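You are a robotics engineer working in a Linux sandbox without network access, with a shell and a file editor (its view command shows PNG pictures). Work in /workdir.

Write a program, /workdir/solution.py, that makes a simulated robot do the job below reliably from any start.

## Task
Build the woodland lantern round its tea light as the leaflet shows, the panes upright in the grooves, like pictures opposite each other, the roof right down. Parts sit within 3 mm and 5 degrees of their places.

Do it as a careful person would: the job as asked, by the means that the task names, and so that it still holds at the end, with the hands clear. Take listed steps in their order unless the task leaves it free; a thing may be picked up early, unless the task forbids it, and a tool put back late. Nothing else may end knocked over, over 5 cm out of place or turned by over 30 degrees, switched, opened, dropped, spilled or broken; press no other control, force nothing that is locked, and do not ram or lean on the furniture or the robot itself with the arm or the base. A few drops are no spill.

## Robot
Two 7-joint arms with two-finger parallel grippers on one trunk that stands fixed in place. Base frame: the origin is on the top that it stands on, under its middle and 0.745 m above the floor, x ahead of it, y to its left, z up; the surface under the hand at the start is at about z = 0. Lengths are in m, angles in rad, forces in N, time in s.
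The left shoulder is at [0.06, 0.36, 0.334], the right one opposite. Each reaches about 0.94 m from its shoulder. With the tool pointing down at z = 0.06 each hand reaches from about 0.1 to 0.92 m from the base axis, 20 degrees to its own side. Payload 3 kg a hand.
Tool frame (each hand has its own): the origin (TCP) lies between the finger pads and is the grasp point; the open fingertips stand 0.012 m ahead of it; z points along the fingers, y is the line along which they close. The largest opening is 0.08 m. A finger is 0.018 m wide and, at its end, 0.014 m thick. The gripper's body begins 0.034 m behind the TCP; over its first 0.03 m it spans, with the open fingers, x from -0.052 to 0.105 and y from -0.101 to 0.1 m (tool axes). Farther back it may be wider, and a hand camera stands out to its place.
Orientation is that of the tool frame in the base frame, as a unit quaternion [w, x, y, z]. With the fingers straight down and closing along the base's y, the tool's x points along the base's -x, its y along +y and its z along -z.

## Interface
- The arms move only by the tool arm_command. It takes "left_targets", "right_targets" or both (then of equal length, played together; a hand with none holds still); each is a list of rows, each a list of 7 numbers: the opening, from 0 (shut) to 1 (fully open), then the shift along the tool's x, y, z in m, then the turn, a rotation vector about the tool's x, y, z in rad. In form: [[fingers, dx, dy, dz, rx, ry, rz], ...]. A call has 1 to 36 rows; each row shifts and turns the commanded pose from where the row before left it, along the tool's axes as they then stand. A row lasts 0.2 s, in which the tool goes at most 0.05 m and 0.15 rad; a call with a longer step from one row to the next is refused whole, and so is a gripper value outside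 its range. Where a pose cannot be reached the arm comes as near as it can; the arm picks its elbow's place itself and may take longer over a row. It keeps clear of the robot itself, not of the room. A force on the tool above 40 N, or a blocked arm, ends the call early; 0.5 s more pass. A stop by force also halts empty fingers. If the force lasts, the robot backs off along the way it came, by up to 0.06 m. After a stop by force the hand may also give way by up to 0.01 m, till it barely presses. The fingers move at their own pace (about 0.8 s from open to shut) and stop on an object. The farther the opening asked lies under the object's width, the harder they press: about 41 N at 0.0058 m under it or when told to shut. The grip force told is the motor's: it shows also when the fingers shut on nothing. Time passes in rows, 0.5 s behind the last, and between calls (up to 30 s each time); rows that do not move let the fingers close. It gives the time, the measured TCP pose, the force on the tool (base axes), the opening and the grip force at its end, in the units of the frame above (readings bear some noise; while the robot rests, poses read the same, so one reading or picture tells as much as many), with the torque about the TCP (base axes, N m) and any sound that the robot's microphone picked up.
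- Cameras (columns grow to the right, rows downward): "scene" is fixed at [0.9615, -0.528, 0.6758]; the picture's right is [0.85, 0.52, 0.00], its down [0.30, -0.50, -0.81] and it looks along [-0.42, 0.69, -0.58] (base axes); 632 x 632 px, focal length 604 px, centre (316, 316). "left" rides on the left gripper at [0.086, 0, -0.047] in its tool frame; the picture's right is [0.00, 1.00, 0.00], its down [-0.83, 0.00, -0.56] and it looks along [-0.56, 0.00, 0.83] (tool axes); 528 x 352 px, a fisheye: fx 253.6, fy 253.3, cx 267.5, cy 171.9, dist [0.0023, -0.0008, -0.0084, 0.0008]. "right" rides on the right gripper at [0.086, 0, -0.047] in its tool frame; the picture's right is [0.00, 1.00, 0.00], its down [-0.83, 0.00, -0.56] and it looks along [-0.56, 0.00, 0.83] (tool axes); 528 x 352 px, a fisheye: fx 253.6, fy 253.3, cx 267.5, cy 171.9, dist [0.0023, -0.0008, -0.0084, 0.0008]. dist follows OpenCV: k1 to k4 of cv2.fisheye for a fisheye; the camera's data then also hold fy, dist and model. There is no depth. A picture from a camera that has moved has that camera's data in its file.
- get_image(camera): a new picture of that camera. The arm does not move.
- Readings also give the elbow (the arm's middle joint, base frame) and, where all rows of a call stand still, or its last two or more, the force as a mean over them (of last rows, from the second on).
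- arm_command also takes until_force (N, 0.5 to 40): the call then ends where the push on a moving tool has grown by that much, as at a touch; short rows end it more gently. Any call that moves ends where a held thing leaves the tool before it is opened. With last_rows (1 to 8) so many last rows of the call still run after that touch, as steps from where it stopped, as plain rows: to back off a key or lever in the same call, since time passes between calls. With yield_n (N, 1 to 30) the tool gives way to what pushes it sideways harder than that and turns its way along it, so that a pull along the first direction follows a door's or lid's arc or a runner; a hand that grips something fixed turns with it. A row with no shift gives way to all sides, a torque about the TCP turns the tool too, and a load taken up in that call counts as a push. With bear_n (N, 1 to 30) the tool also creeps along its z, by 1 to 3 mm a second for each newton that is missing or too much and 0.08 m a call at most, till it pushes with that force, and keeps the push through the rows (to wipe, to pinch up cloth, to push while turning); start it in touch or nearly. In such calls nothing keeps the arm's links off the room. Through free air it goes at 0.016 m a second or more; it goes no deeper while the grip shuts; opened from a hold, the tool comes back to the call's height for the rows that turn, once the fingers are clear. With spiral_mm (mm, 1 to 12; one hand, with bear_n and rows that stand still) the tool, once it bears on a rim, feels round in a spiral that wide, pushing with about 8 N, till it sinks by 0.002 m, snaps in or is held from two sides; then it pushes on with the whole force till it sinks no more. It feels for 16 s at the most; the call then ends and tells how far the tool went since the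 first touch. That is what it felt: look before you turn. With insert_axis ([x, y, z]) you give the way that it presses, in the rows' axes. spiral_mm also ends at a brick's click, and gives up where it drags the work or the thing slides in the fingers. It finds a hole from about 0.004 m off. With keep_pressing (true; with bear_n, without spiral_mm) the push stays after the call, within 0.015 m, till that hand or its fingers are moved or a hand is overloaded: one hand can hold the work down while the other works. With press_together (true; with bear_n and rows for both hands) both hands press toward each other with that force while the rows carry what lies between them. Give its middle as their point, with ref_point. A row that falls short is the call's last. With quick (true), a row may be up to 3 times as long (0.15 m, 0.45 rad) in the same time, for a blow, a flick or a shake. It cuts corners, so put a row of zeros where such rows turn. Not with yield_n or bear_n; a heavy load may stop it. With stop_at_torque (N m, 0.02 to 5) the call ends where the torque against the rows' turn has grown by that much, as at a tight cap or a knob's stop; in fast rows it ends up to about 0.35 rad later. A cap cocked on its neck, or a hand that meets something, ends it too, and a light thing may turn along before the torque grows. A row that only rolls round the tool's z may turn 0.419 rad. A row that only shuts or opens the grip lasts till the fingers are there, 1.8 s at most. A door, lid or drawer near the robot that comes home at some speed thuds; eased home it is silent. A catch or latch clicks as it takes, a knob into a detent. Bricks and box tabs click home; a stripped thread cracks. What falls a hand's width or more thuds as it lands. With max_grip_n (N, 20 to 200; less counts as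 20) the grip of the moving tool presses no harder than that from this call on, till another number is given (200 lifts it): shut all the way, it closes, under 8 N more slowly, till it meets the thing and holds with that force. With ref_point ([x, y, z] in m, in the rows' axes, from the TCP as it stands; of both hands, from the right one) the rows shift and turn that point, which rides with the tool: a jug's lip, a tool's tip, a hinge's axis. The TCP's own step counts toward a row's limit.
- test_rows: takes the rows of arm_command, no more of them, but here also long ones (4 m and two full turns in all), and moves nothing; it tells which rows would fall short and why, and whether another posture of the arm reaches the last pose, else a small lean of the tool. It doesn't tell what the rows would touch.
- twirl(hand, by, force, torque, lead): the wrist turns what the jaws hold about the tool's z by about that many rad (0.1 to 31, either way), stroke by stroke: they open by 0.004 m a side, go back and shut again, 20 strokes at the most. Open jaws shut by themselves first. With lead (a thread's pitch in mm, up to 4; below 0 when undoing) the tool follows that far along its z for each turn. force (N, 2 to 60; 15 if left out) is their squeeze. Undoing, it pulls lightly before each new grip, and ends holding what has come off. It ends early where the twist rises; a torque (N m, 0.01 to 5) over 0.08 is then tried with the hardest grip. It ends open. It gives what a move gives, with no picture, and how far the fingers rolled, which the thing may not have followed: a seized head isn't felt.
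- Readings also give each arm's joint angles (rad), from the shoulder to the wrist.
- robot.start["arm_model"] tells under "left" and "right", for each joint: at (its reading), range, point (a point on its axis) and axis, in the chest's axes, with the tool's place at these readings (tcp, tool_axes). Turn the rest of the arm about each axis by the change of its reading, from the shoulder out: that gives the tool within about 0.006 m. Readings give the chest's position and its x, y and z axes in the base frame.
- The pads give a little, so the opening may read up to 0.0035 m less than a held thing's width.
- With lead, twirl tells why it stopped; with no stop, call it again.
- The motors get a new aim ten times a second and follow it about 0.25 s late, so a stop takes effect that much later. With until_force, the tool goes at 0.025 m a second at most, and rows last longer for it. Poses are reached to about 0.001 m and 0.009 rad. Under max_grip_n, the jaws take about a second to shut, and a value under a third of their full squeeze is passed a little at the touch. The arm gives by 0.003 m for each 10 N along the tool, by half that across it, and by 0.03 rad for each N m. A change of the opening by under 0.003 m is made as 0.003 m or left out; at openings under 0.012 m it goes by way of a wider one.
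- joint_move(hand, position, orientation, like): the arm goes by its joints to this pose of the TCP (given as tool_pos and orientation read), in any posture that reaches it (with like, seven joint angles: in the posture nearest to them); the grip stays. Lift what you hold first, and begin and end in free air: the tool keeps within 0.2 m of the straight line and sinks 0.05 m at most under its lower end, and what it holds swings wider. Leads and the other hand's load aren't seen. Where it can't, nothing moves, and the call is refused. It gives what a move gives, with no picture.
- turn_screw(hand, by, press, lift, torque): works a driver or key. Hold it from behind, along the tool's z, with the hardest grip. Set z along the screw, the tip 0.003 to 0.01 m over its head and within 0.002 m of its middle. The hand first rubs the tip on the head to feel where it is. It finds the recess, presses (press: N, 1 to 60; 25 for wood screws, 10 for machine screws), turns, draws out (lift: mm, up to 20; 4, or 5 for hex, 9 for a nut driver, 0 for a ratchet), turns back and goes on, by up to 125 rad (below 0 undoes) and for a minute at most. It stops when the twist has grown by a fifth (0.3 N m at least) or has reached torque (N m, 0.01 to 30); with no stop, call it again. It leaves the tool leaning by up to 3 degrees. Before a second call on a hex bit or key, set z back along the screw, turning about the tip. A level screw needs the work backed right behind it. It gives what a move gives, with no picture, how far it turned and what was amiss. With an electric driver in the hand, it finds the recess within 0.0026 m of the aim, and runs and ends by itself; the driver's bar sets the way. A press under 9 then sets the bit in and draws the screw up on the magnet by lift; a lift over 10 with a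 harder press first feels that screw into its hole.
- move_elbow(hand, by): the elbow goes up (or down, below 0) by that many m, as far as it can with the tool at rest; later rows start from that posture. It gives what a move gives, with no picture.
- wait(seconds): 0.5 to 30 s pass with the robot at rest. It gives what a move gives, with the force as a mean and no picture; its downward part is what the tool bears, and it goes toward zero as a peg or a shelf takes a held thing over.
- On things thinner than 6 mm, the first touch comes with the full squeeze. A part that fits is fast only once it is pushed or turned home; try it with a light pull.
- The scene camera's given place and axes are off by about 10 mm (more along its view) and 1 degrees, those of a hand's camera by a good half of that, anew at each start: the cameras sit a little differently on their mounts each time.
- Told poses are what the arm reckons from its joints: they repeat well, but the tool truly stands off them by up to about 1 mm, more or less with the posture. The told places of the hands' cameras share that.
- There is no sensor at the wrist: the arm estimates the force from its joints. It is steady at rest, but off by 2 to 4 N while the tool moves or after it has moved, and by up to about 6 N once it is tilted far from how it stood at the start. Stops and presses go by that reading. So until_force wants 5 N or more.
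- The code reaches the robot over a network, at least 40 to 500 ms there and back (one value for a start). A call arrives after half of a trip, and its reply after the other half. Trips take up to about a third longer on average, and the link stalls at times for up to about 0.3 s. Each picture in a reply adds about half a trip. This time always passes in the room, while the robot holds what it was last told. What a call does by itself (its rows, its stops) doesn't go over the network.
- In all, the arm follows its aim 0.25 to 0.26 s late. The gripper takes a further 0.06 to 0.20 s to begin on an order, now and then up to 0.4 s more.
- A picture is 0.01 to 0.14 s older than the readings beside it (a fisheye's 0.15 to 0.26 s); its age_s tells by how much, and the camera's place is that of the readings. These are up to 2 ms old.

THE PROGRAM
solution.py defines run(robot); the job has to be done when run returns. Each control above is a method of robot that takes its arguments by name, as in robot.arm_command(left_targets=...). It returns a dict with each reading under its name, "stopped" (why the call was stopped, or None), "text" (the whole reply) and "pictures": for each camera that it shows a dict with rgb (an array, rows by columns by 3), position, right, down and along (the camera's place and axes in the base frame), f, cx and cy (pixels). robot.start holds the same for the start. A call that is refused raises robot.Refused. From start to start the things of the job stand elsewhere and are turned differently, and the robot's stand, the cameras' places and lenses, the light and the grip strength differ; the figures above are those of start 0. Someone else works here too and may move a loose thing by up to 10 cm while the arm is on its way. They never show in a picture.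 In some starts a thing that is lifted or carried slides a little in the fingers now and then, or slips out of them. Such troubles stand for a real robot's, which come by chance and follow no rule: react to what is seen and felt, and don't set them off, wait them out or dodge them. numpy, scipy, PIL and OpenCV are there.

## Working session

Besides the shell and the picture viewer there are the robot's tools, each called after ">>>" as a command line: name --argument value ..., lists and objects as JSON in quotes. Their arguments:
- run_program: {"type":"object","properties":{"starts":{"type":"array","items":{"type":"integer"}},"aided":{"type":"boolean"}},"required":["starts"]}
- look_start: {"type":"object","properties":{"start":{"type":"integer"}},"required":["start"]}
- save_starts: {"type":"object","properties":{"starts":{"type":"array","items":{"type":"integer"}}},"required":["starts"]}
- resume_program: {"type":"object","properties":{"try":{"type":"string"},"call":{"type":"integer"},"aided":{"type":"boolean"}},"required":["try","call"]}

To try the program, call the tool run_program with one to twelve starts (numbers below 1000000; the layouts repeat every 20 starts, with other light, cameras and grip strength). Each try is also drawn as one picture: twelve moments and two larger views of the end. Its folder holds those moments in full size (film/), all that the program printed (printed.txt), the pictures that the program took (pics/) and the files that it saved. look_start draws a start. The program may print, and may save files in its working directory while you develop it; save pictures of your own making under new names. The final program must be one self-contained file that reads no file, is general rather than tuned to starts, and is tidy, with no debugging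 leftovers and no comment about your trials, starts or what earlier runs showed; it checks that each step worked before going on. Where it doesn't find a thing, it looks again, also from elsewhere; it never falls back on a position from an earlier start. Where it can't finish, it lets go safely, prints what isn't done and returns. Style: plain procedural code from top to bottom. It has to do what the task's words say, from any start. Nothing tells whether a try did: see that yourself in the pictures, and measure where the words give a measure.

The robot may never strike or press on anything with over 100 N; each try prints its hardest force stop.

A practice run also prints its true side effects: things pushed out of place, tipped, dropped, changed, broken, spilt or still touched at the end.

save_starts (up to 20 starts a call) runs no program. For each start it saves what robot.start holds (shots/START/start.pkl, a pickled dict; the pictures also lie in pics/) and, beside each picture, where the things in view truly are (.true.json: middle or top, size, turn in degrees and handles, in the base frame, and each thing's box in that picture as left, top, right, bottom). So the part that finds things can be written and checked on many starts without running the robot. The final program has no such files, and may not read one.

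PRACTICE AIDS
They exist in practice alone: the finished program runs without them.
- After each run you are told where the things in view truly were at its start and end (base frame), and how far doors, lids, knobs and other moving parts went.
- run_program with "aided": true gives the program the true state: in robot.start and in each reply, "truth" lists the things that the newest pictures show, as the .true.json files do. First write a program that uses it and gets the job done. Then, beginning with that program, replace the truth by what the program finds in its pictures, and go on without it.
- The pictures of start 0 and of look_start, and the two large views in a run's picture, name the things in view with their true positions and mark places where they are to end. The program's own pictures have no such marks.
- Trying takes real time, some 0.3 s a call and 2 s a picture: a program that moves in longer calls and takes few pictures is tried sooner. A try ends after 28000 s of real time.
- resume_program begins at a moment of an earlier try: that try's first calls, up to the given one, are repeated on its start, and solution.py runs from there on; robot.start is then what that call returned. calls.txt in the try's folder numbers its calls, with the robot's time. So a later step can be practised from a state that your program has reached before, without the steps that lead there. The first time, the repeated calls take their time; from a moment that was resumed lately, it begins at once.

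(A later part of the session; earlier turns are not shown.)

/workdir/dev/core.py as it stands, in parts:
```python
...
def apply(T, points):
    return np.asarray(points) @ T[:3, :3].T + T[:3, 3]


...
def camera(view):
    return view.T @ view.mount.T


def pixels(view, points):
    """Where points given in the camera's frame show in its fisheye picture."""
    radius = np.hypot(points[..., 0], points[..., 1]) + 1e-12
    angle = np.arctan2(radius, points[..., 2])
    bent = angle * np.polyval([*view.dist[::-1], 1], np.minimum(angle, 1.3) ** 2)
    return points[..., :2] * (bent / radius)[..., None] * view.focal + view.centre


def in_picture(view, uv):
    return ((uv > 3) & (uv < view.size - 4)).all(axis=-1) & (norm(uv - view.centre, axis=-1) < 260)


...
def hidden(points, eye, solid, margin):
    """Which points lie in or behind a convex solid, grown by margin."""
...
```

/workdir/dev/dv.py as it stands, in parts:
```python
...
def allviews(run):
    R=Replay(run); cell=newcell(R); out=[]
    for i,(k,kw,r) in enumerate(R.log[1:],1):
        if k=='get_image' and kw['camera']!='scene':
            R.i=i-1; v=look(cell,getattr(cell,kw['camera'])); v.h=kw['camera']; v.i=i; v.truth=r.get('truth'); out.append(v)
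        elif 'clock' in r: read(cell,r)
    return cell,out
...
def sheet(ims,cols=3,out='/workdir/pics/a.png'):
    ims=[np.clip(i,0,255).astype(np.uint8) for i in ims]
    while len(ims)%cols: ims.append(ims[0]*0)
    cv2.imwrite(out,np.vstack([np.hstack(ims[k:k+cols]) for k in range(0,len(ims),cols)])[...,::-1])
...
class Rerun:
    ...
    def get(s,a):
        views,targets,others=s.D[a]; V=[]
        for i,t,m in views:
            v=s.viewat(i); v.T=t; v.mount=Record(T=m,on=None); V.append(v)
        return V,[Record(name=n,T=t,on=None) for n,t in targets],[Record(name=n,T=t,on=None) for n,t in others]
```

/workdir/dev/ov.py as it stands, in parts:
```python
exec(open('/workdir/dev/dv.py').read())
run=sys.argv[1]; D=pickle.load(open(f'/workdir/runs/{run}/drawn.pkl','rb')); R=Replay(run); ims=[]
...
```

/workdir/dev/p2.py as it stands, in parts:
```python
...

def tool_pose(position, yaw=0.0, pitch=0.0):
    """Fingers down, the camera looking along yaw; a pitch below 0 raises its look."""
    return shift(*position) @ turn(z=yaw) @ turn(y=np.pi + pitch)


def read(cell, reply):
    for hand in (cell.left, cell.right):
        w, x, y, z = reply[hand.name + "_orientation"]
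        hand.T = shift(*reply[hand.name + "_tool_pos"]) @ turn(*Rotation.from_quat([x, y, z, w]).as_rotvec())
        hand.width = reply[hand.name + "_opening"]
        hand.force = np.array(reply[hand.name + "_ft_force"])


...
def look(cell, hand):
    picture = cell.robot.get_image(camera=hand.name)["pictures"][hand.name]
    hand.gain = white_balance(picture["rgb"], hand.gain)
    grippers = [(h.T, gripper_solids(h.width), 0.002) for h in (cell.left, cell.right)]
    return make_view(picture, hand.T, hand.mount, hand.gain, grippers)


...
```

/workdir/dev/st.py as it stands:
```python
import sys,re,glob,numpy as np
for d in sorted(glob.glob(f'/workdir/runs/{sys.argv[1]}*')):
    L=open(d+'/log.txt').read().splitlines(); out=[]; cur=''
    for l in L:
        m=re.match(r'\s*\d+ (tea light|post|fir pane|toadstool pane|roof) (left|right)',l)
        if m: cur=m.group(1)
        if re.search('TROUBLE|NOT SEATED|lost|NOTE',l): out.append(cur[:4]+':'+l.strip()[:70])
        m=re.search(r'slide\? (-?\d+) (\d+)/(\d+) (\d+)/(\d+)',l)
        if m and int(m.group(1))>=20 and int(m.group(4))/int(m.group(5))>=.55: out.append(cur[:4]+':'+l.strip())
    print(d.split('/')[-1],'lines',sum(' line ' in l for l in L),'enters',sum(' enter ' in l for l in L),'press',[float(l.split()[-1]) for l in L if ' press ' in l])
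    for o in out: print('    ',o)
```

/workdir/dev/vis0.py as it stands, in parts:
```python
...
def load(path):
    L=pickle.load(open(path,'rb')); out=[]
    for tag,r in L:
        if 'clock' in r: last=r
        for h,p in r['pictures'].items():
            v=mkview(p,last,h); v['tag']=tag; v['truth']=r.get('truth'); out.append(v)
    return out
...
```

>>> run_program --starts '[40,41,42,43,44,45,46,47,48,49,50,51]' --aided true

```text
start 40: the program ran to its end; ended at 310 s after 207 calls; force stops 0; side effects: none; picture: runs/014_start40/film.png
truly, at the start (base frame, m): electric tea light middle [0.667, 0.159, 0.028], turned 166.0 degrees; grooved post middle [0.41, 0.196, 0.059], turned 90.0 degrees; grooved post middle [0.41, 0.242, 0.059], turned 90.0 degrees; grooved post middle [0.41, 0.288, 0.059], turned 90.0 degrees; grooved post middle [0.41, 0.334, 0.059], turned 90.0 degrees; fir pane middle [0.415, -0.115, 0.05], turned 90.0 degrees; toadstool pane middle [0.415, -0.22, 0.05], turned 90.0 degrees; toadstool pane middle [0.51, -0.115, 0.05], turned 90.0 degrees; fir pane middle [0.51, -0.22, 0.05], turned 90.0 degrees; lantern roof middle [0.555, 0.374, 0.036], turned 161.0 degrees; lantern foot middle [0.49, 0.05, 0.019], turned 90.0 degrees; lantern kit board middle [0.525, 0.05, 0.012], turned 90.0 degrees; lantern leaflet middle [0.231, 0.014, 0.133], turned 87.0 degrees
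truly, at the end (base frame, m): electric tea light middle [0.491, 0.051, 0.041], turned 169.0 degrees; grooved post middle [0.449, 0.009, 0.065], turned -180.0 degrees; grooved post middle [0.449, 0.089, 0.065], turned -180.0 degrees; grooved post middle [0.53, 0.009, 0.065], turned -180.0 degrees; grooved post middle [0.473, 0.206, 0.059], turned 137.0 degrees; fir pane middle [0.468, -0.079, 0.016], turned 87.0 degrees; toadstool pane middle [0.367, -0.213, 0.011], turned 87.0 degrees; toadstool pane middle [0.508, -0.115, 0.05], turned 89.0 degrees; fir pane middle [0.51, -0.22, 0.05], turned 90.0 degrees; lantern roof middle [0.466, 0.026, 0.14], turned -177.0 degrees; lantern foot middle [0.49, 0.051, 0.019], turned 90.0 degrees; lantern leaflet middle [0.231, 0.014, 0.133], turned 87.0 degrees; lantern kit board middle [0.525, 0.05, 0.012], turned 90.0 degrees
201 final
204 done
 calls 204 cpu 40

start 41: the program ran to its end; ended at 282 s after 182 calls; force stops 0; side effects: none; picture: runs/014_start41/film.png
truly, at the start (base frame, m): electric tea light middle [0.61, 0.152, 0.028], turned -55.0 degrees; grooved post middle [0.41, 0.196, 0.059], turned 90.0 degrees; grooved post middle [0.41, 0.242, 0.059], turned 90.0 degrees; grooved post middle [0.41, 0.288, 0.059], turned 90.0 degrees; grooved post middle [0.41, 0.334, 0.059], turned 90.0 degrees; fir pane middle [0.415, -0.115, 0.05], turned 90.0 degrees; toadstool pane middle [0.415, -0.22, 0.05], turned 90.0 degrees; toadstool pane middle [0.51, -0.115, 0.05], turned 90.0 degrees; fir pane middle [0.51, -0.22, 0.05], turned 90.0 degrees; lantern roof middle [0.569, 0.382, 0.036], turned 71.0 degrees; lantern foot middle [0.49, 0.05, 0.019], turned 90.0 degrees; lantern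 kit board middle [0.525, 0.05, 0.012], turned 90.0 degrees; lantern leaflet middle [0.238, 0.039, 0.133], turned 85.0 degrees
truly, at the end (base frame, m): electric tea light middle [0.701, 0.149, 0.023], turned 46.0 degrees; grooved post middle [0.45, 0.009, 0.065], turned -179.0 degrees; grooved post middle [0.449, 0.089, 0.065], turned -180.0 degrees; grooved post middle [0.411, 0.138, 0.017], turned -63.0 degrees; grooved post middle [0.529, 0.089, 0.065], turned -180.0 degrees; fir pane middle [0.411, -0.115, 0.05], turned 90.0 degrees; toadstool pane middle [0.425, -0.04, 0.021], turned 52.0 degrees; toadstool pane middle [0.514, -0.115, 0.05], turned 90.0 degrees; fir pane middle [0.504, -0.15, 0.049], turned 91.0 degrees; lantern roof middle [0.586, 0.145, 0.034], turned 55.0 degrees; lantern foot middle [0.489, 0.049, 0.019], turned 90.0 degrees; lantern kit board middle [0.525, 0.05, 0.012], turned 90.0 degrees; lantern leaflet middle [0.238, 0.039, 0.133], turned 85.0 degrees
175 final
178 done
 calls 178 cpu 33

start 42: the program ran to its end; ended at 253 s after 152 calls; force stops 0; side effects: none; picture: runs/014_start42/film.png
truly, at the start (base frame, m): electric tea light middle [0.696, 0.191, 0.028], turned -111.0 degrees; grooved post middle [0.46, 0.196, 0.059], turned 90.0 degrees; grooved post middle [0.46, 0.242, 0.059], turned 90.0 degrees; grooved post middle [0.46, 0.288, 0.059], turned 90.0 degrees; grooved post middle [0.46, 0.334, 0.059], turned 90.0 degrees; fir pane middle [0.465, -0.115, 0.05], turned 90.0 degrees; toadstool pane middle [0.465, -0.22, 0.05], turned 90.0 degrees; toadstool pane middle [0.56, -0.115, 0.05], turned 90.0 degrees; fir pane middle [0.56, -0.22, 0.05], turned 90.0 degrees; lantern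 roof middle [0.631, 0.346, 0.036], turned 98.0 degrees; lantern leaflet middle [0.294, 0.081, 0.133], turned 88.0 degrees; lantern foot middle [0.54, 0.05, 0.019], turned 90.0 degrees; lantern kit board middle [0.575, 0.05, 0.012], turned 90.0 degrees
truly, at the end (base frame, m): electric tea light middle [0.698, 0.212, 0.028], turned 41.0 degrees; grooved post middle [0.405, 0.222, 0.011], turned -2.0 degrees; grooved post middle [0.5, 0.01, 0.065], turned -180.0 degrees; grooved post middle [0.5, 0.09, 0.065], turned 180.0 degrees; grooved post middle [0.58, 0.01, 0.065], turned 180.0 degrees; fir pane middle [0.465, -0.115, 0.05], turned 90.0 degrees; toadstool pane middle [0.465, -0.22, 0.05], turned 90.0 degrees; toadstool pane middle [0.56, -0.115, 0.05], turned 90.0 degrees; fir pane middle [0.56, -0.22, 0.05], turned 90.0 degrees; lantern roof middle [0.631, 0.346, 0.036], turned 98.0 degrees; lantern foot middle [0.54, 0.05, 0.019], turned 90.0 degrees; lantern kit board middle [0.575, 0.05, 0.012], turned 90.0 degrees; lantern leaflet middle [0.294, 0.081, 0.133], turned 88.0 degrees
                                                                         ~~~^^^^^^^^^^^^^^^^^^^^^^^^^^^^^^^^^^^^^^^^^^^^^^^^^^^^^^^^^^^^^^^^^^
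ValueError: min() iterable argument is empty
 calls 152 cpu 51

start 43: the program ran to its end; ended at 345 s after 207 calls; force stops 0; side effects: none; picture: runs/014_start43/film.png
truly, at the start (base frame, m): electric tea light middle [0.578, 0.217, 0.028], turned 100.0 degrees; grooved post middle [0.36, 0.196, 0.059], turned 90.0 degrees; grooved post middle [0.36, 0.242, 0.059], turned 90.0 degrees; grooved post middle [0.36, 0.288, 0.059], turned 90.0 degrees; grooved post middle [0.36, 0.334, 0.059], turned 90.0 degrees; fir pane middle [0.365, -0.115, 0.05], turned 90.0 degrees; toadstool pane middle [0.365, -0.22, 0.05], turned 90.0 degrees; toadstool pane middle [0.46, -0.115, 0.05], turned 90.0 degrees; fir pane middle [0.46, -0.22, 0.05], turned 90.0 degrees; lantern roof middle [0.45, 0.328, 0.036], turned -77.0 degrees; lantern foot middle [0.44, 0.05, 0.019], turned 90.0 degrees; lantern kit board middle [0.475, 0.05, 0.012], turned 90.0 degrees; lantern leaflet middle [0.189, -0.027, 0.133], turned 95.0 degrees
truly, at the end (base frame, m): electric tea light middle [0.442, 0.05, 0.041], turned 94.0 degrees; grooved post middle [0.327, 0.084, 0.017], turned 3.0 degrees; grooved post middle [0.401, 0.09, 0.065], turned -180.0 degrees; grooved post middle [0.481, 0.009, 0.065], turned 180.0 degrees; grooved post middle [0.481, 0.089, 0.065], turned 180.0 degrees; fir pane middle [0.365, -0.115, 0.05], turned 90.0 degrees; toadstool pane middle [0.361, -0.22, 0.05], turned 90.0 degrees; toadstool pane middle [0.408, -0.194, 0.019], turned 171.0 degrees; fir pane middle [0.407, -0.16, 0.016], turned 90.0 degrees; lantern roof middle [0.454, 0.218, 0.043], turned -47.0 degrees; lantern foot middle [0.441, 0.05, 0.019], turned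 90.0 degrees; lantern kit board middle [0.475, 0.05, 0.012], turned 90.0 degrees; lantern leaflet middle [0.189, -0.027, 0.133], turned 95.0 degrees
201 final
204 done
 calls 204 cpu 37

start 44: the program ran to its end; ended at 273 s after 178 calls; force stops 0; side effects: none; picture: runs/014_start44/film.png
truly, at the start (base frame, m): electric tea light middle [0.665, 0.186, 0.028], turned -130.0 degrees; grooved post middle [0.41, 0.146, 0.059], turned 90.0 degrees; grooved post middle [0.41, 0.192, 0.059], turned 90.0 degrees; grooved post middle [0.41, 0.238, 0.059], turned 90.0 degrees; grooved post middle [0.41, 0.284, 0.059], turned 90.0 degrees; fir pane middle [0.415, -0.165, 0.05], turned 90.0 degrees; toadstool pane middle [0.415, -0.27, 0.05], turned 90.0 degrees; toadstool pane middle [0.51, -0.165, 0.05], turned 90.0 degrees; fir pane middle [0.51, -0.27, 0.05], turned 90.0 degrees; lantern roof middle [0.557, 0.344, 0.036], turned -151.0 degrees; lantern foot middle [0.49, 0.0, 0.019], turned 90.0 degrees; lantern kit board middle [0.525, 0.0, 0.012], turned 90.0 degrees
truly, at the end (base frame, m): electric tea light middle [0.559, 0.077, 0.028], turned -121.0 degrees; grooved post middle [0.421, 0.092, 0.059], turned 116.0 degrees; grooved post middle [0.45, 0.039, 0.065], turned 180.0 degrees; grooved post middle [0.53, -0.04, 0.065], turned -180.0 degrees; grooved post middle [0.53, 0.04, 0.065], turned -180.0 degrees; fir pane middle [0.411, -0.164, 0.05], turned 90.0 degrees; toadstool pane middle [0.415, -0.27, 0.05], turned 90.0 degrees; toadstool pane middle [0.628, -0.065, 0.011], turned 114.0 degrees; fir pane middle [0.51, -0.27, 0.05], turned 90.0 degrees; lantern roof middle [0.557, 0.344, 0.036], turned -151.0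 degrees; lantern foot middle [0.49, 0.0, 0.019], turned 90.0 degrees; lantern leaflet middle [0.241, 0.041, 0.133], turned 89.0 degrees; lantern kit board middle [0.525, 0.0, 0.012], turned 90.0 degrees
172 final
175 done
 calls 175 cpu 33

start 45: the program ran to its end; ended at 288 s after 185 calls; force stops 0; side effects: none; picture: runs/014_start45/film.png
truly, at the start (base frame, m): electric tea light middle [0.695, 0.136, 0.028], turned -99.0 degrees; grooved post middle [0.46, 0.096, 0.059], turned 90.0 degrees; grooved post middle [0.46, 0.142, 0.059], turned 90.0 degrees; grooved post middle [0.46, 0.188, 0.059], turned 90.0 degrees; grooved post middle [0.46, 0.234, 0.059], turned 90.0 degrees; fir pane middle [0.465, -0.215, 0.05], turned 90.0 degrees; toadstool pane middle [0.465, -0.32, 0.05], turned 90.0 degrees; toadstool pane middle [0.56, -0.215, 0.05], turned 90.0 degrees; fir pane middle [0.56, -0.32, 0.05], turned 90.0 degrees; lantern roof middle [0.576, 0.208, 0.036], turned -91.0 degrees; lantern foot middle [0.54, -0.05, 0.019], turned 90.0 degrees; lantern leaflet middle [0.297, -0.173, 0.133], turned 91.0 degrees; lantern kit board middle [0.575, -0.05, 0.012], turned 90.0 degrees
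truly, at the end (base frame, m): electric tea light middle [0.679, 0.245, 0.028], turned 71.0 degrees; grooved post middle [0.501, -0.09, 0.065], turned -179.0 degrees; grooved post middle [0.5, -0.008, 0.065], turned -180.0 degrees; grooved post middle [0.495, 0.159, 0.027], turned 0.0 degrees; grooved post middle [0.58, -0.007, 0.065], turned -180.0 degrees; fir pane middle [0.465, -0.215, 0.05], turned 90.0 degrees; toadstool pane middle [0.465, -0.32, 0.05], turned 90.0 degrees; toadstool pane middle [0.552, -0.108, 0.03], turned 96.0 degrees; fir pane middle [0.517, -0.32, 0.016], turned 90.0 degrees; lantern roof middle [0.519, -0.057, 0.093], turned -90.0 degrees; lantern leaflet middle [0.297, -0.173, 0.133], turned 91.0 degrees; lantern foot middle [0.54, -0.05, 0.019], turned 90.0 degrees; lantern kit board middle [0.575, -0.05, 0.012], turned 90.0 degrees
178 final
181 done
 calls 181 cpu 36

start 46: the program ran to its end; ended at 453 s after 236 calls; force stops 0; side effects: none; picture: runs/014_start46/film.png
truly, at the start (base frame, m): electric tea light middle [0.68, 0.186, 0.028], turned 48.0 degrees; grooved post middle [0.46, 0.246, 0.059], turned 90.0 degrees; grooved post middle [0.46, 0.292, 0.059], turned 90.0 degrees; grooved post middle [0.46, 0.338, 0.059], turned 90.0 degrees; grooved post middle [0.46, 0.384, 0.059], turned 90.0 degrees; fir pane middle [0.465, -0.065, 0.05], turned 90.0 degrees; toadstool pane middle [0.465, -0.17, 0.05], turned 90.0 degrees; toadstool pane middle [0.56, -0.065, 0.05], turned 90.0 degrees; fir pane middle [0.56, -0.17, 0.05], turned 90.0 degrees; lantern roof middle [0.573, 0.351, 0.036], turned -30.0 degrees; lantern foot middle [0.54, 0.1, 0.019], turned 90.0 degrees; lantern kit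 board middle [0.575, 0.1, 0.012], turned 90.0 degrees; lantern leaflet middle [0.279, 0.064, 0.133], turned 92.0 degrees
truly, at the end (base frame, m): electric tea light middle [0.641, 0.161, 0.028], turned 49.0 degrees; grooved post middle [0.424, 0.153, 0.017], turned -10.0 degrees; grooved post middle [0.5, 0.061, 0.065], turned -180.0 degrees; grooved post middle [0.58, 0.141, 0.065], turned 180.0 degrees; grooved post middle [0.58, 0.061, 0.065], turned -180.0 degrees; fir pane middle [0.461, -0.069, 0.05], turned 90.0 degrees; toadstool pane middle [0.465, -0.17, 0.05], turned 90.0 degrees; toadstool pane middle [0.52, -0.017, 0.017], turned 77.0 degrees; fir pane middle [0.56, -0.17, 0.05], turned 90.0 degrees; lantern roof middle [0.573, 0.351, 0.036], turned -29.0 degrees; lantern leaflet middle [0.279, 0.064, 0.133], turned 92.0 degrees; lantern foot middle [0.54, 0.101, 0.019], turned 90.0 degrees; lantern kit board middle [0.575, 0.1, 0.012], turned 90.0 degrees
230 final
233 done
 calls 233 cpu 66

start 47: the program ran to its end; ended at 321 s after 188 calls; force stops 0; side effects: none; picture: runs/014_start47/film.png
truly, at the start (base frame, m): electric tea light middle [0.651, 0.213, 0.028], turned -156.0 degrees; grooved post middle [0.41, 0.196, 0.059], turned 90.0 degrees; grooved post middle [0.41, 0.242, 0.059], turned 90.0 degrees; grooved post middle [0.41, 0.288, 0.059], turned 90.0 degrees; grooved post middle [0.41, 0.334, 0.059], turned 90.0 degrees; fir pane middle [0.415, -0.115, 0.05], turned 90.0 degrees; toadstool pane middle [0.415, -0.22, 0.05], turned 90.0 degrees; toadstool pane middle [0.51, -0.115, 0.05], turned 90.0 degrees; fir pane middle [0.51, -0.22, 0.05], turned 90.0 degrees; lantern roof middle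 [0.513, 0.277, 0.036], turned 16.0 degrees; lantern foot middle [0.49, 0.05, 0.019], turned 90.0 degrees; lantern kit board middle [0.525, 0.05, 0.012], turned 90.0 degrees; lantern leaflet middle [0.244, 0.038, 0.133], turned 93.0 degrees
truly, at the end (base frame, m): electric tea light middle [0.491, 0.05, 0.041], turned -151.0 degrees; grooved post middle [0.45, 0.01, 0.065], turned -180.0 degrees; grooved post middle [0.417, 0.217, 0.073], turned 105.0 degrees; grooved post middle [0.53, 0.01, 0.065], turned -180.0 degrees; grooved post middle [0.53, 0.09, 0.065], turned -180.0 degrees; fir pane middle [0.518, -0.094, 0.049], turned -87.0 degrees; toadstool pane middle [0.415, -0.22, 0.05], turned 90.0 degrees; toadstool pane middle [0.506, -0.115, 0.05], turned 90.0 degrees; fir pane middle [0.51, -0.22, 0.05], turned 90.0 degrees; lantern roof middle [0.513, 0.277, 0.036], turned 16.0 degrees; lantern foot middle [0.49, 0.05, 0.019], turned 90.0 degrees; lantern kit board middle [0.525, 0.05, 0.012], turned 90.0 degrees; lantern leaflet middle [0.244, 0.038, 0.133], turned 93.0 degrees
184 final
187 done
 calls 187 cpu 42

start 48: the program ran to its end; ended at 342 s after 178 calls; force stops 0; side effects: none; picture: runs/014_start48/film.png
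truly, at the start (base frame, m): electric tea light middle [0.714, 0.175, 0.028], turned -58.0 degrees; grooved post middle [0.46, 0.146, 0.059], turned 90.0 degrees; grooved post middle [0.46, 0.192, 0.059], turned 90.0 degrees; grooved post middle [0.46, 0.238, 0.059], turned 90.0 degrees; grooved post middle [0.46, 0.284, 0.059], turned 90.0 degrees; fir pane middle [0.465, -0.165, 0.05], turned 90.0 degrees; toadstool pane middle [0.465, -0.27, 0.05], turned 90.0 degrees; toadstool pane middle [0.56, -0.165, 0.05], turned 90.0 degrees; fir pane middle [0.56, -0.27, 0.05], turned 90.0 degrees; lantern roof middle [0.602, 0.308, 0.036], turned -142.0 degrees; lantern foot middle [0.54, 0.0, 0.019], turned 90.0 degrees; lantern kit board middle [0.575, 0.0, 0.012], turned 90.0 degrees; lantern leaflet middle [0.284, -0.025, 0.133], turned 86.0 degrees
truly, at the end (base frame, m): electric tea light middle [0.714, 0.175, 0.028], turned -61.0 degrees; grooved post middle [0.449, -0.041, 0.017], turned 176.0 degrees; grooved post middle [0.499, 0.04, 0.065], turned -180.0 degrees; grooved post middle [0.579, -0.04, 0.065], turned -180.0 degrees; grooved post middle [0.579, 0.04, 0.065], turned 90.0 degrees; fir pane middle [0.465, -0.165, 0.05], turned 90.0 degrees; toadstool pane middle [0.464, -0.27, 0.05], turned 90.0 degrees; toadstool pane middle [0.537, 0.025, 0.07], turned 2.0 degrees; fir pane middle [0.499, 0.124, 0.045], turned -25.0 degrees; lantern roof middle [0.602, 0.308, 0.036], turned -142.0 degrees; lantern leaflet middle [0.284, -0.025, 0.133], turned 86.0 degrees; lantern foot middle [0.539, 0.0, 0.019], turned 90.0 degrees; lantern kit board middle [0.575, 0.0, 0.012], turned 90.0 degrees
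172 final
175 done
 calls 175 cpu 35

start 49: the program ran to its end; ended at 353 s after 210 calls; force stops 0; side effects: none; picture: runs/014_start49/film.png
truly, at the start (base frame, m): electric tea light middle [0.717, 0.107, 0.028], turned 168.0 degrees; grooved post middle [0.46, 0.146, 0.059], turned 90.0 degrees; grooved post middle [0.46, 0.192, 0.059], turned 90.0 degrees; grooved post middle [0.46, 0.238, 0.059], turned 90.0 degrees; grooved post middle [0.46, 0.284, 0.059], turned 90.0 degrees; fir pane middle [0.465, -0.165, 0.05], turned 90.0 degrees; toadstool pane middle [0.465, -0.27, 0.05], turned 90.0 degrees; toadstool pane middle [0.56, -0.165, 0.05], turned 90.0 degrees; fir pane middle [0.56, -0.27, 0.05], turned 90.0 degrees; lantern roof middle [0.606, 0.261, 0.036], turned -59.0 degrees; lantern foot middle [0.54, 0.0, 0.019], turned 90.0 degrees; lantern leaflet middle [0.292, -0.1, 0.133], turned 90.0 degrees; lantern kit board middle [0.575, 0.0, 0.012], turned 90.0 degrees
truly, at the end (base frame, m): electric tea light middle [0.541, 0.0, 0.041], turned 167.0 degrees; grooved post middle [0.528, 0.095, 0.017], turned -9.0 degrees; grooved post middle [0.501, 0.04, 0.065], turned -180.0 degrees; grooved post middle [0.581, -0.04, 0.065], turned -180.0 degrees; grooved post middle [0.58, 0.04, 0.065], turned -180.0 degrees; fir pane middle [0.561, -0.213, 0.057], turned -88.0 degrees; toadstool pane middle [0.465, -0.27, 0.05], turned 90.0 degrees; toadstool pane middle [0.563, -0.165, 0.05], turned 90.0 degrees; fir pane middle [0.56, -0.297, 0.05], turned 89.0 degrees; lantern roof middle [0.589, 0.164, 0.034], turned -18.0 degrees; lantern leaflet middle [0.292, -0.1, 0.133], turned 90.0 degrees; lantern foot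 middle [0.541, 0.0, 0.019], turned 90.0 degrees; lantern kit board middle [0.575, 0.0, 0.012], turned 90.0 degrees
205 final
208 done
 calls 208 cpu 37

start 50: the program ran to its end; ended at 333 s after 207 calls; force stops 0; side effects: none; picture: runs/014_start50/film.png
truly, at the start (base frame, m): electric tea light middle [0.667, 0.011, 0.028], turned -173.0 degrees; grooved post middle [0.41, 0.046, 0.059], turned 90.0 degrees; grooved post middle [0.41, 0.092, 0.059], turned 90.0 degrees; grooved post middle [0.41, 0.138, 0.059], turned 90.0 degrees; grooved post middle [0.41, 0.184, 0.059], turned 90.0 degrees; fir pane middle [0.415, -0.265, 0.05], turned 90.0 degrees; toadstool pane middle [0.415, -0.37, 0.05], turned 90.0 degrees; toadstool pane middle [0.51, -0.265, 0.05], turned 90.0 degrees; fir pane middle [0.51, -0.37, 0.05], turned 90.0 degrees; lantern roof middle [0.572, 0.139, 0.036], turned 1.0 degrees; lantern kit board middle [0.525, -0.1, 0.012], turned 90.0 degrees; lantern foot middle [0.49, -0.1, 0.019], turned 90.0 degrees; lantern leaflet middle [0.25, -0.132, 0.133], turned 90.0 degrees
truly, at the end (base frame, m): electric tea light middle [0.489, -0.102, 0.041], turned -171.0 degrees; grooved post middle [0.41, -0.168, 0.017], turned 176.0 degrees; grooved post middle [0.449, -0.062, 0.065], turned -179.0 degrees; grooved post middle [0.53, -0.141, 0.065], turned -179.0 degrees; grooved post middle [0.529, -0.061, 0.065], turned 91.0 degrees; fir pane middle [0.497, -0.229, 0.042], turned -8.0 degrees; toadstool pane middle [0.449, -0.304, 0.05], turned 63.0 degrees; toadstool pane middle [0.514, -0.265, 0.05], turned 90.0 degrees; fir pane middle [0.51, -0.37, 0.05], turned 90.0 degrees; lantern roof middle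 [0.515, 0.02, 0.034], turned -3.0 degrees; lantern foot middle [0.489, -0.102, 0.019], turned 91.0 degrees; lantern leaflet middle [0.25, -0.132, 0.133], turned 90.0 degrees; lantern kit board middle [0.525, -0.1, 0.012], turned 90.0 degrees
201 final
204 done
 calls 204 cpu 55

start 51: the program ran to its end; ended at 347 s after 229 calls; force stops 0; side effects: none; picture: runs/014_start51/film.png
truly, at the start (base frame, m): electric tea light middle [0.62, 0.121, 0.028], turned 134.0 degrees; grooved post middle [0.46, 0.146, 0.059], turned 90.0 degrees; grooved post middle [0.46, 0.192, 0.059], turned 90.0 degrees; grooved post middle [0.46, 0.238, 0.059], turned 90.0 degrees; grooved post middle [0.46, 0.284, 0.059], turned 90.0 degrees; fir pane middle [0.465, -0.165, 0.05], turned 90.0 degrees; toadstool pane middle [0.465, -0.27, 0.05], turned 90.0 degrees; toadstool pane middle [0.56, -0.165, 0.05], turned 90.0 degrees; fir pane middle [0.56, -0.27, 0.05], turned 90.0 degrees; lantern roof middle [0.596, 0.268, 0.036], turned 131.0 degrees; lantern leaflet middle [0.28, -0.007, 0.133], turned 86.0 degrees; lantern foot middle [0.54, 0.0, 0.019], turned 90.0 degrees; lantern kit board middle [0.575, 0.0, 0.012], turned 90.0 degrees
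truly, at the end (base frame, m): electric tea light middle [0.54, 0.0, 0.041], turned 132.0 degrees; grooved post middle [0.5, -0.041, 0.065], turned 180.0 degrees; grooved post middle [0.657, -0.041, 0.017], turned 159.0 degrees; grooved post middle [0.58, -0.041, 0.065], turned -180.0 degrees; grooved post middle [0.579, 0.041, 0.065], turned -180.0 degrees; fir pane middle [0.521, -0.101, 0.016], turned 80.0 degrees; toadstool pane middle [0.465, -0.27, 0.05], turned 90.0 degrees; toadstool pane middle [0.566, -0.001, 0.058], turned 6.0 degrees; fir pane middle [0.56, -0.27, 0.05], turned 90.0 degrees; lantern roof middle [0.597, 0.269, 0.036], turned 130.0 degrees; lantern foot middle [0.54, -0.001, 0.019], turned 90.0 degrees; lantern leaflet middle [0.28, -0.007, 0.133], turned 86.0 degrees; lantern kit board middle [0.575, 0.0, 0.012], turned 90.0 degrees
223 final
226 done
 calls 226 cpu 40
```

```bash
cd /workdir && cat > dev/t5.py <<'E'
exec(open('/workdir/dev/dv.py').read())
ims=[]
for s in range(40,52):
    L=pickle.load(open(f'runs/014_start{s}/log.pkl','rb'))
    P=[r for k,kw,r in L if k=='get_image' and kw['camera']=='scene']
    if not P: continue
    p=P[-1]['pictures']['scene']; F=[t for t in L[0][2]['truth'] if 'foot' in t['name']][0]['centre']
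    d=np.array(F)+(0,-.02,0)-p['position']; u=p['cx']+p['f']*(d@p['right'])/(d@p['along']); v=p['cy']+p['f']*(d@p['down'])/(d@p['along'])
    z=1.25*norm(d)/.95; M=np.array([[z,0,225-z*u],[0,z,200-z*v]]); im=cv2.warpAffine(p['rgb'],M,(450,420),flags=cv2.INTER_CUBIC); cv2.putText(im,str(s),(3,22),0,.8,(255,255,0),2); ims.append(im)
sheet(ims,4)
E
python3 dev/t5.py; python3 dev/st.py 014 | grep -v inject | cut -c1-120
```

```text
014_start40 lines 8 enters 4 press [-0.7, -0.7, -0.1, -0.7]
014_start41 lines 4 enters 3 press [-0.2, 0.2, 0.2]
014_start42 lines 8 enters 3 press [-0.1, -0.4, 0.4]
     post:50 TROUBLE it slipped from the fingers
014_start43 lines 6 enters 5 press [-0.1, -0.2, -0.2, -0.1]
014_start44 lines 6 enters 3 press [0.5, -0.0, -0.3]
014_start45 lines 5 enters 3 press [-0.2, -0.5, -0.1]
014_start46 lines 7 enters 3 press [-0.8, -0.7, -0.7]
     post:50 TROUBLE it slipped from the fingers
     post:211 TROUBLE it slipped from the fingers
014_start47 lines 7 enters 4 press [-0.7, -0.1, -0.7, -0.2]
     post:165 TROUBLE it is not where it was seen
014_start48 lines 6 enters 3 press [0.1, -0.1, 0.2]
014_start49 lines 9 enters 5 press [-0.2, 0.2, 0.4, -0.1]
     post:177 TROUBLE it is not where it was seen
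014_start50 lines 8 enters 4 press [-0.1, -0.1, -0.3, -0.6]
014_start51 lines 11 enters 6 press [-0.3, 0.0, -0.3, 0.1]
```

View /workdir/pics/a.png

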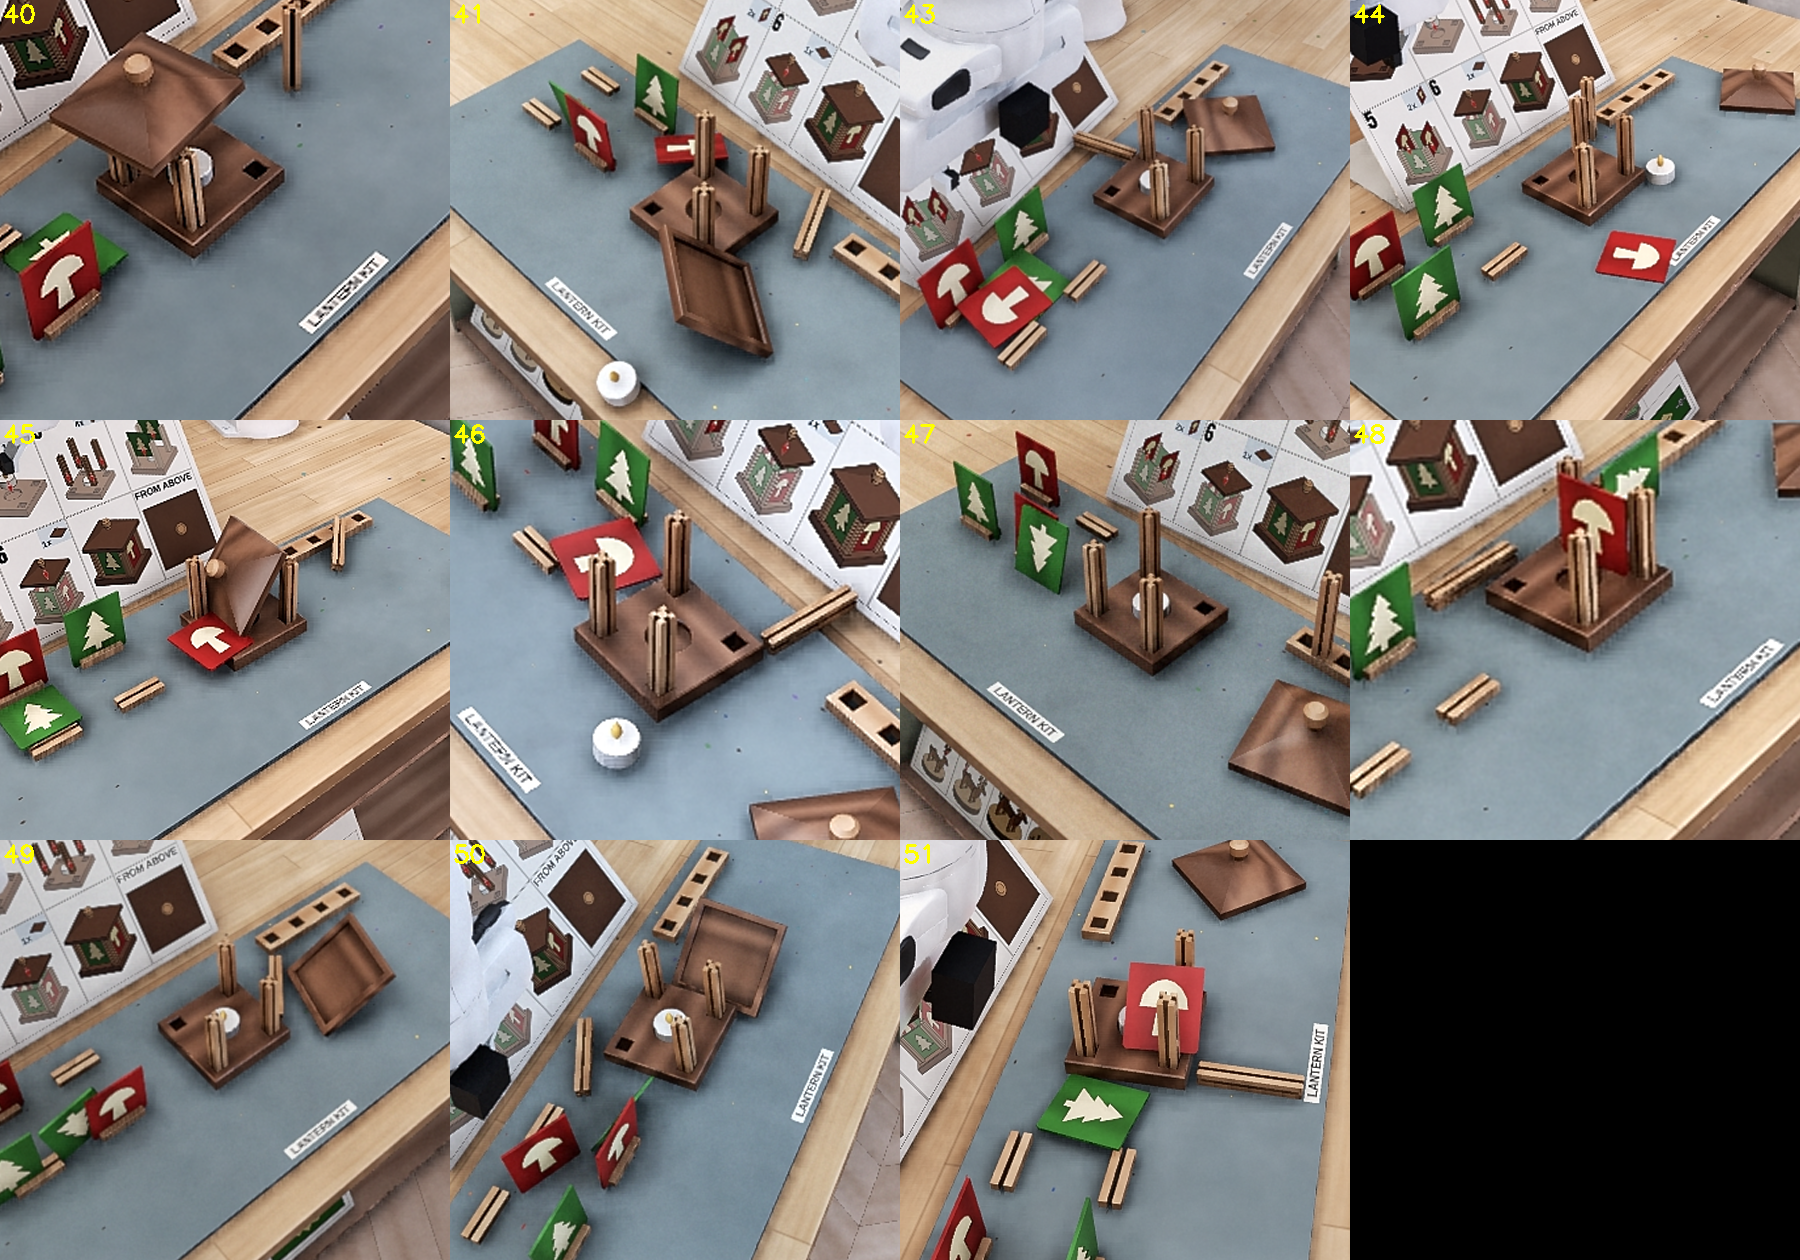

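```bash
cd /workdir && cat >> dev/dv.py <<'E'
def crop(v,p,half,size=450):
    uv=pixels(v,apply(inv(camera(v)),[p]))[0]; z=size/(2*half*253/norm(camera(v)[:3,3]-p))
    return cv2.warpAffine(v.image,np.array([[z,0,size/2-z*uv[0]],[0,z,size/2-z*uv[1]]]),(size,size),flags=cv2.INTER_CUBIC)
def final(s):
    X=Rerun(s); a=max(X.D); V,T,O=X.get(a); tr={}
    for v in V:
        for t in v.truth: tr[(t['name'],tuple(np.round(t['centre'],2)))]=t
    return X,V,O,list(tr.values())
def closest(V,p,n=1):
    p=np.array(p); ok=[v for v in V if in_picture(v,pixels(v,apply(inv(camera(v)),[p])))[0] and not any(hidden(apply(inv(T),[p]),apply(inv(T),camera(v)[:3,3]),s,.01)[0] for T,S,_ in v.hands for s in S)]
    return sorted(ok,key=lambda v:norm(camera(v)[:3,3]-p))[:n]
E
cat > dev/t5.py <<'E'
exec(open('/workdir/dev/dv.py').read())
ims=[]
for s,p,h,n in [(51,(.657,-.041,.017),.06,2),(46,(.424,.153,.017),.06,1),(41,(.411,.138,.017),.06,2),(45,(.495,.159,.027),.06,1),(41,(.586,.145,.034),.09,2),(49,(.589,.164,.034),.09,1)]:
    X,V,O,tr=final(f'014_start{s}')
    for v in closest(V,p,n): ims.append(crop(v,np.array(p),h))
X=Rerun('014_start51'); V,T,O=X.get(min(X.D,key=lambda a:abs(a-75))); 
ims.append(cv2.resize(V[1].image[60:352,110:402],(450,450),interpolation=cv2.INTER_CUBIC))
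im=cv2.imread('start0/pics/000_scene.png')[...,::-1]; ims.append(cv2.resize(im[60:240,220:400],(450,450),interpolation=cv2.INTER_CUBIC))
L=pickle.load(open('runs/014_start50/log.pkl','rb')); ims.append(cv2.resize([r for k,kw,r in L if k=='get_image'][-1]['pictures']['scene']['rgb'],(450,450),interpolation=cv2.INTER_AREA))
sheet(ims,4)
E
python3 dev/t5.py; grep -B2 -A1 TROUBLE runs/014_start4[79]/log.txt | cut -c1-220
```

```text
runs/014_start47/log.txt-161 NOTE injected drop 7 10
runs/014_start47/log.txt-165   look 0.19 [510.2 -114.6 9. ]
runs/014_start47/log.txt:165 TROUBLE it is not where it was seen
runs/014_start47/log.txt-184 final
--
runs/014_start49/log.txt-173 NOTE injected drop 6 10
runs/014_start49/log.txt-177   look 0.0 [559.9 -165.9 9. ]
runs/014_start49/log.txt:177 TROUBLE it is not where it was seen
runs/014_start49/log.txt-181   look 0.88 [606.8 261.3 8.8]
```

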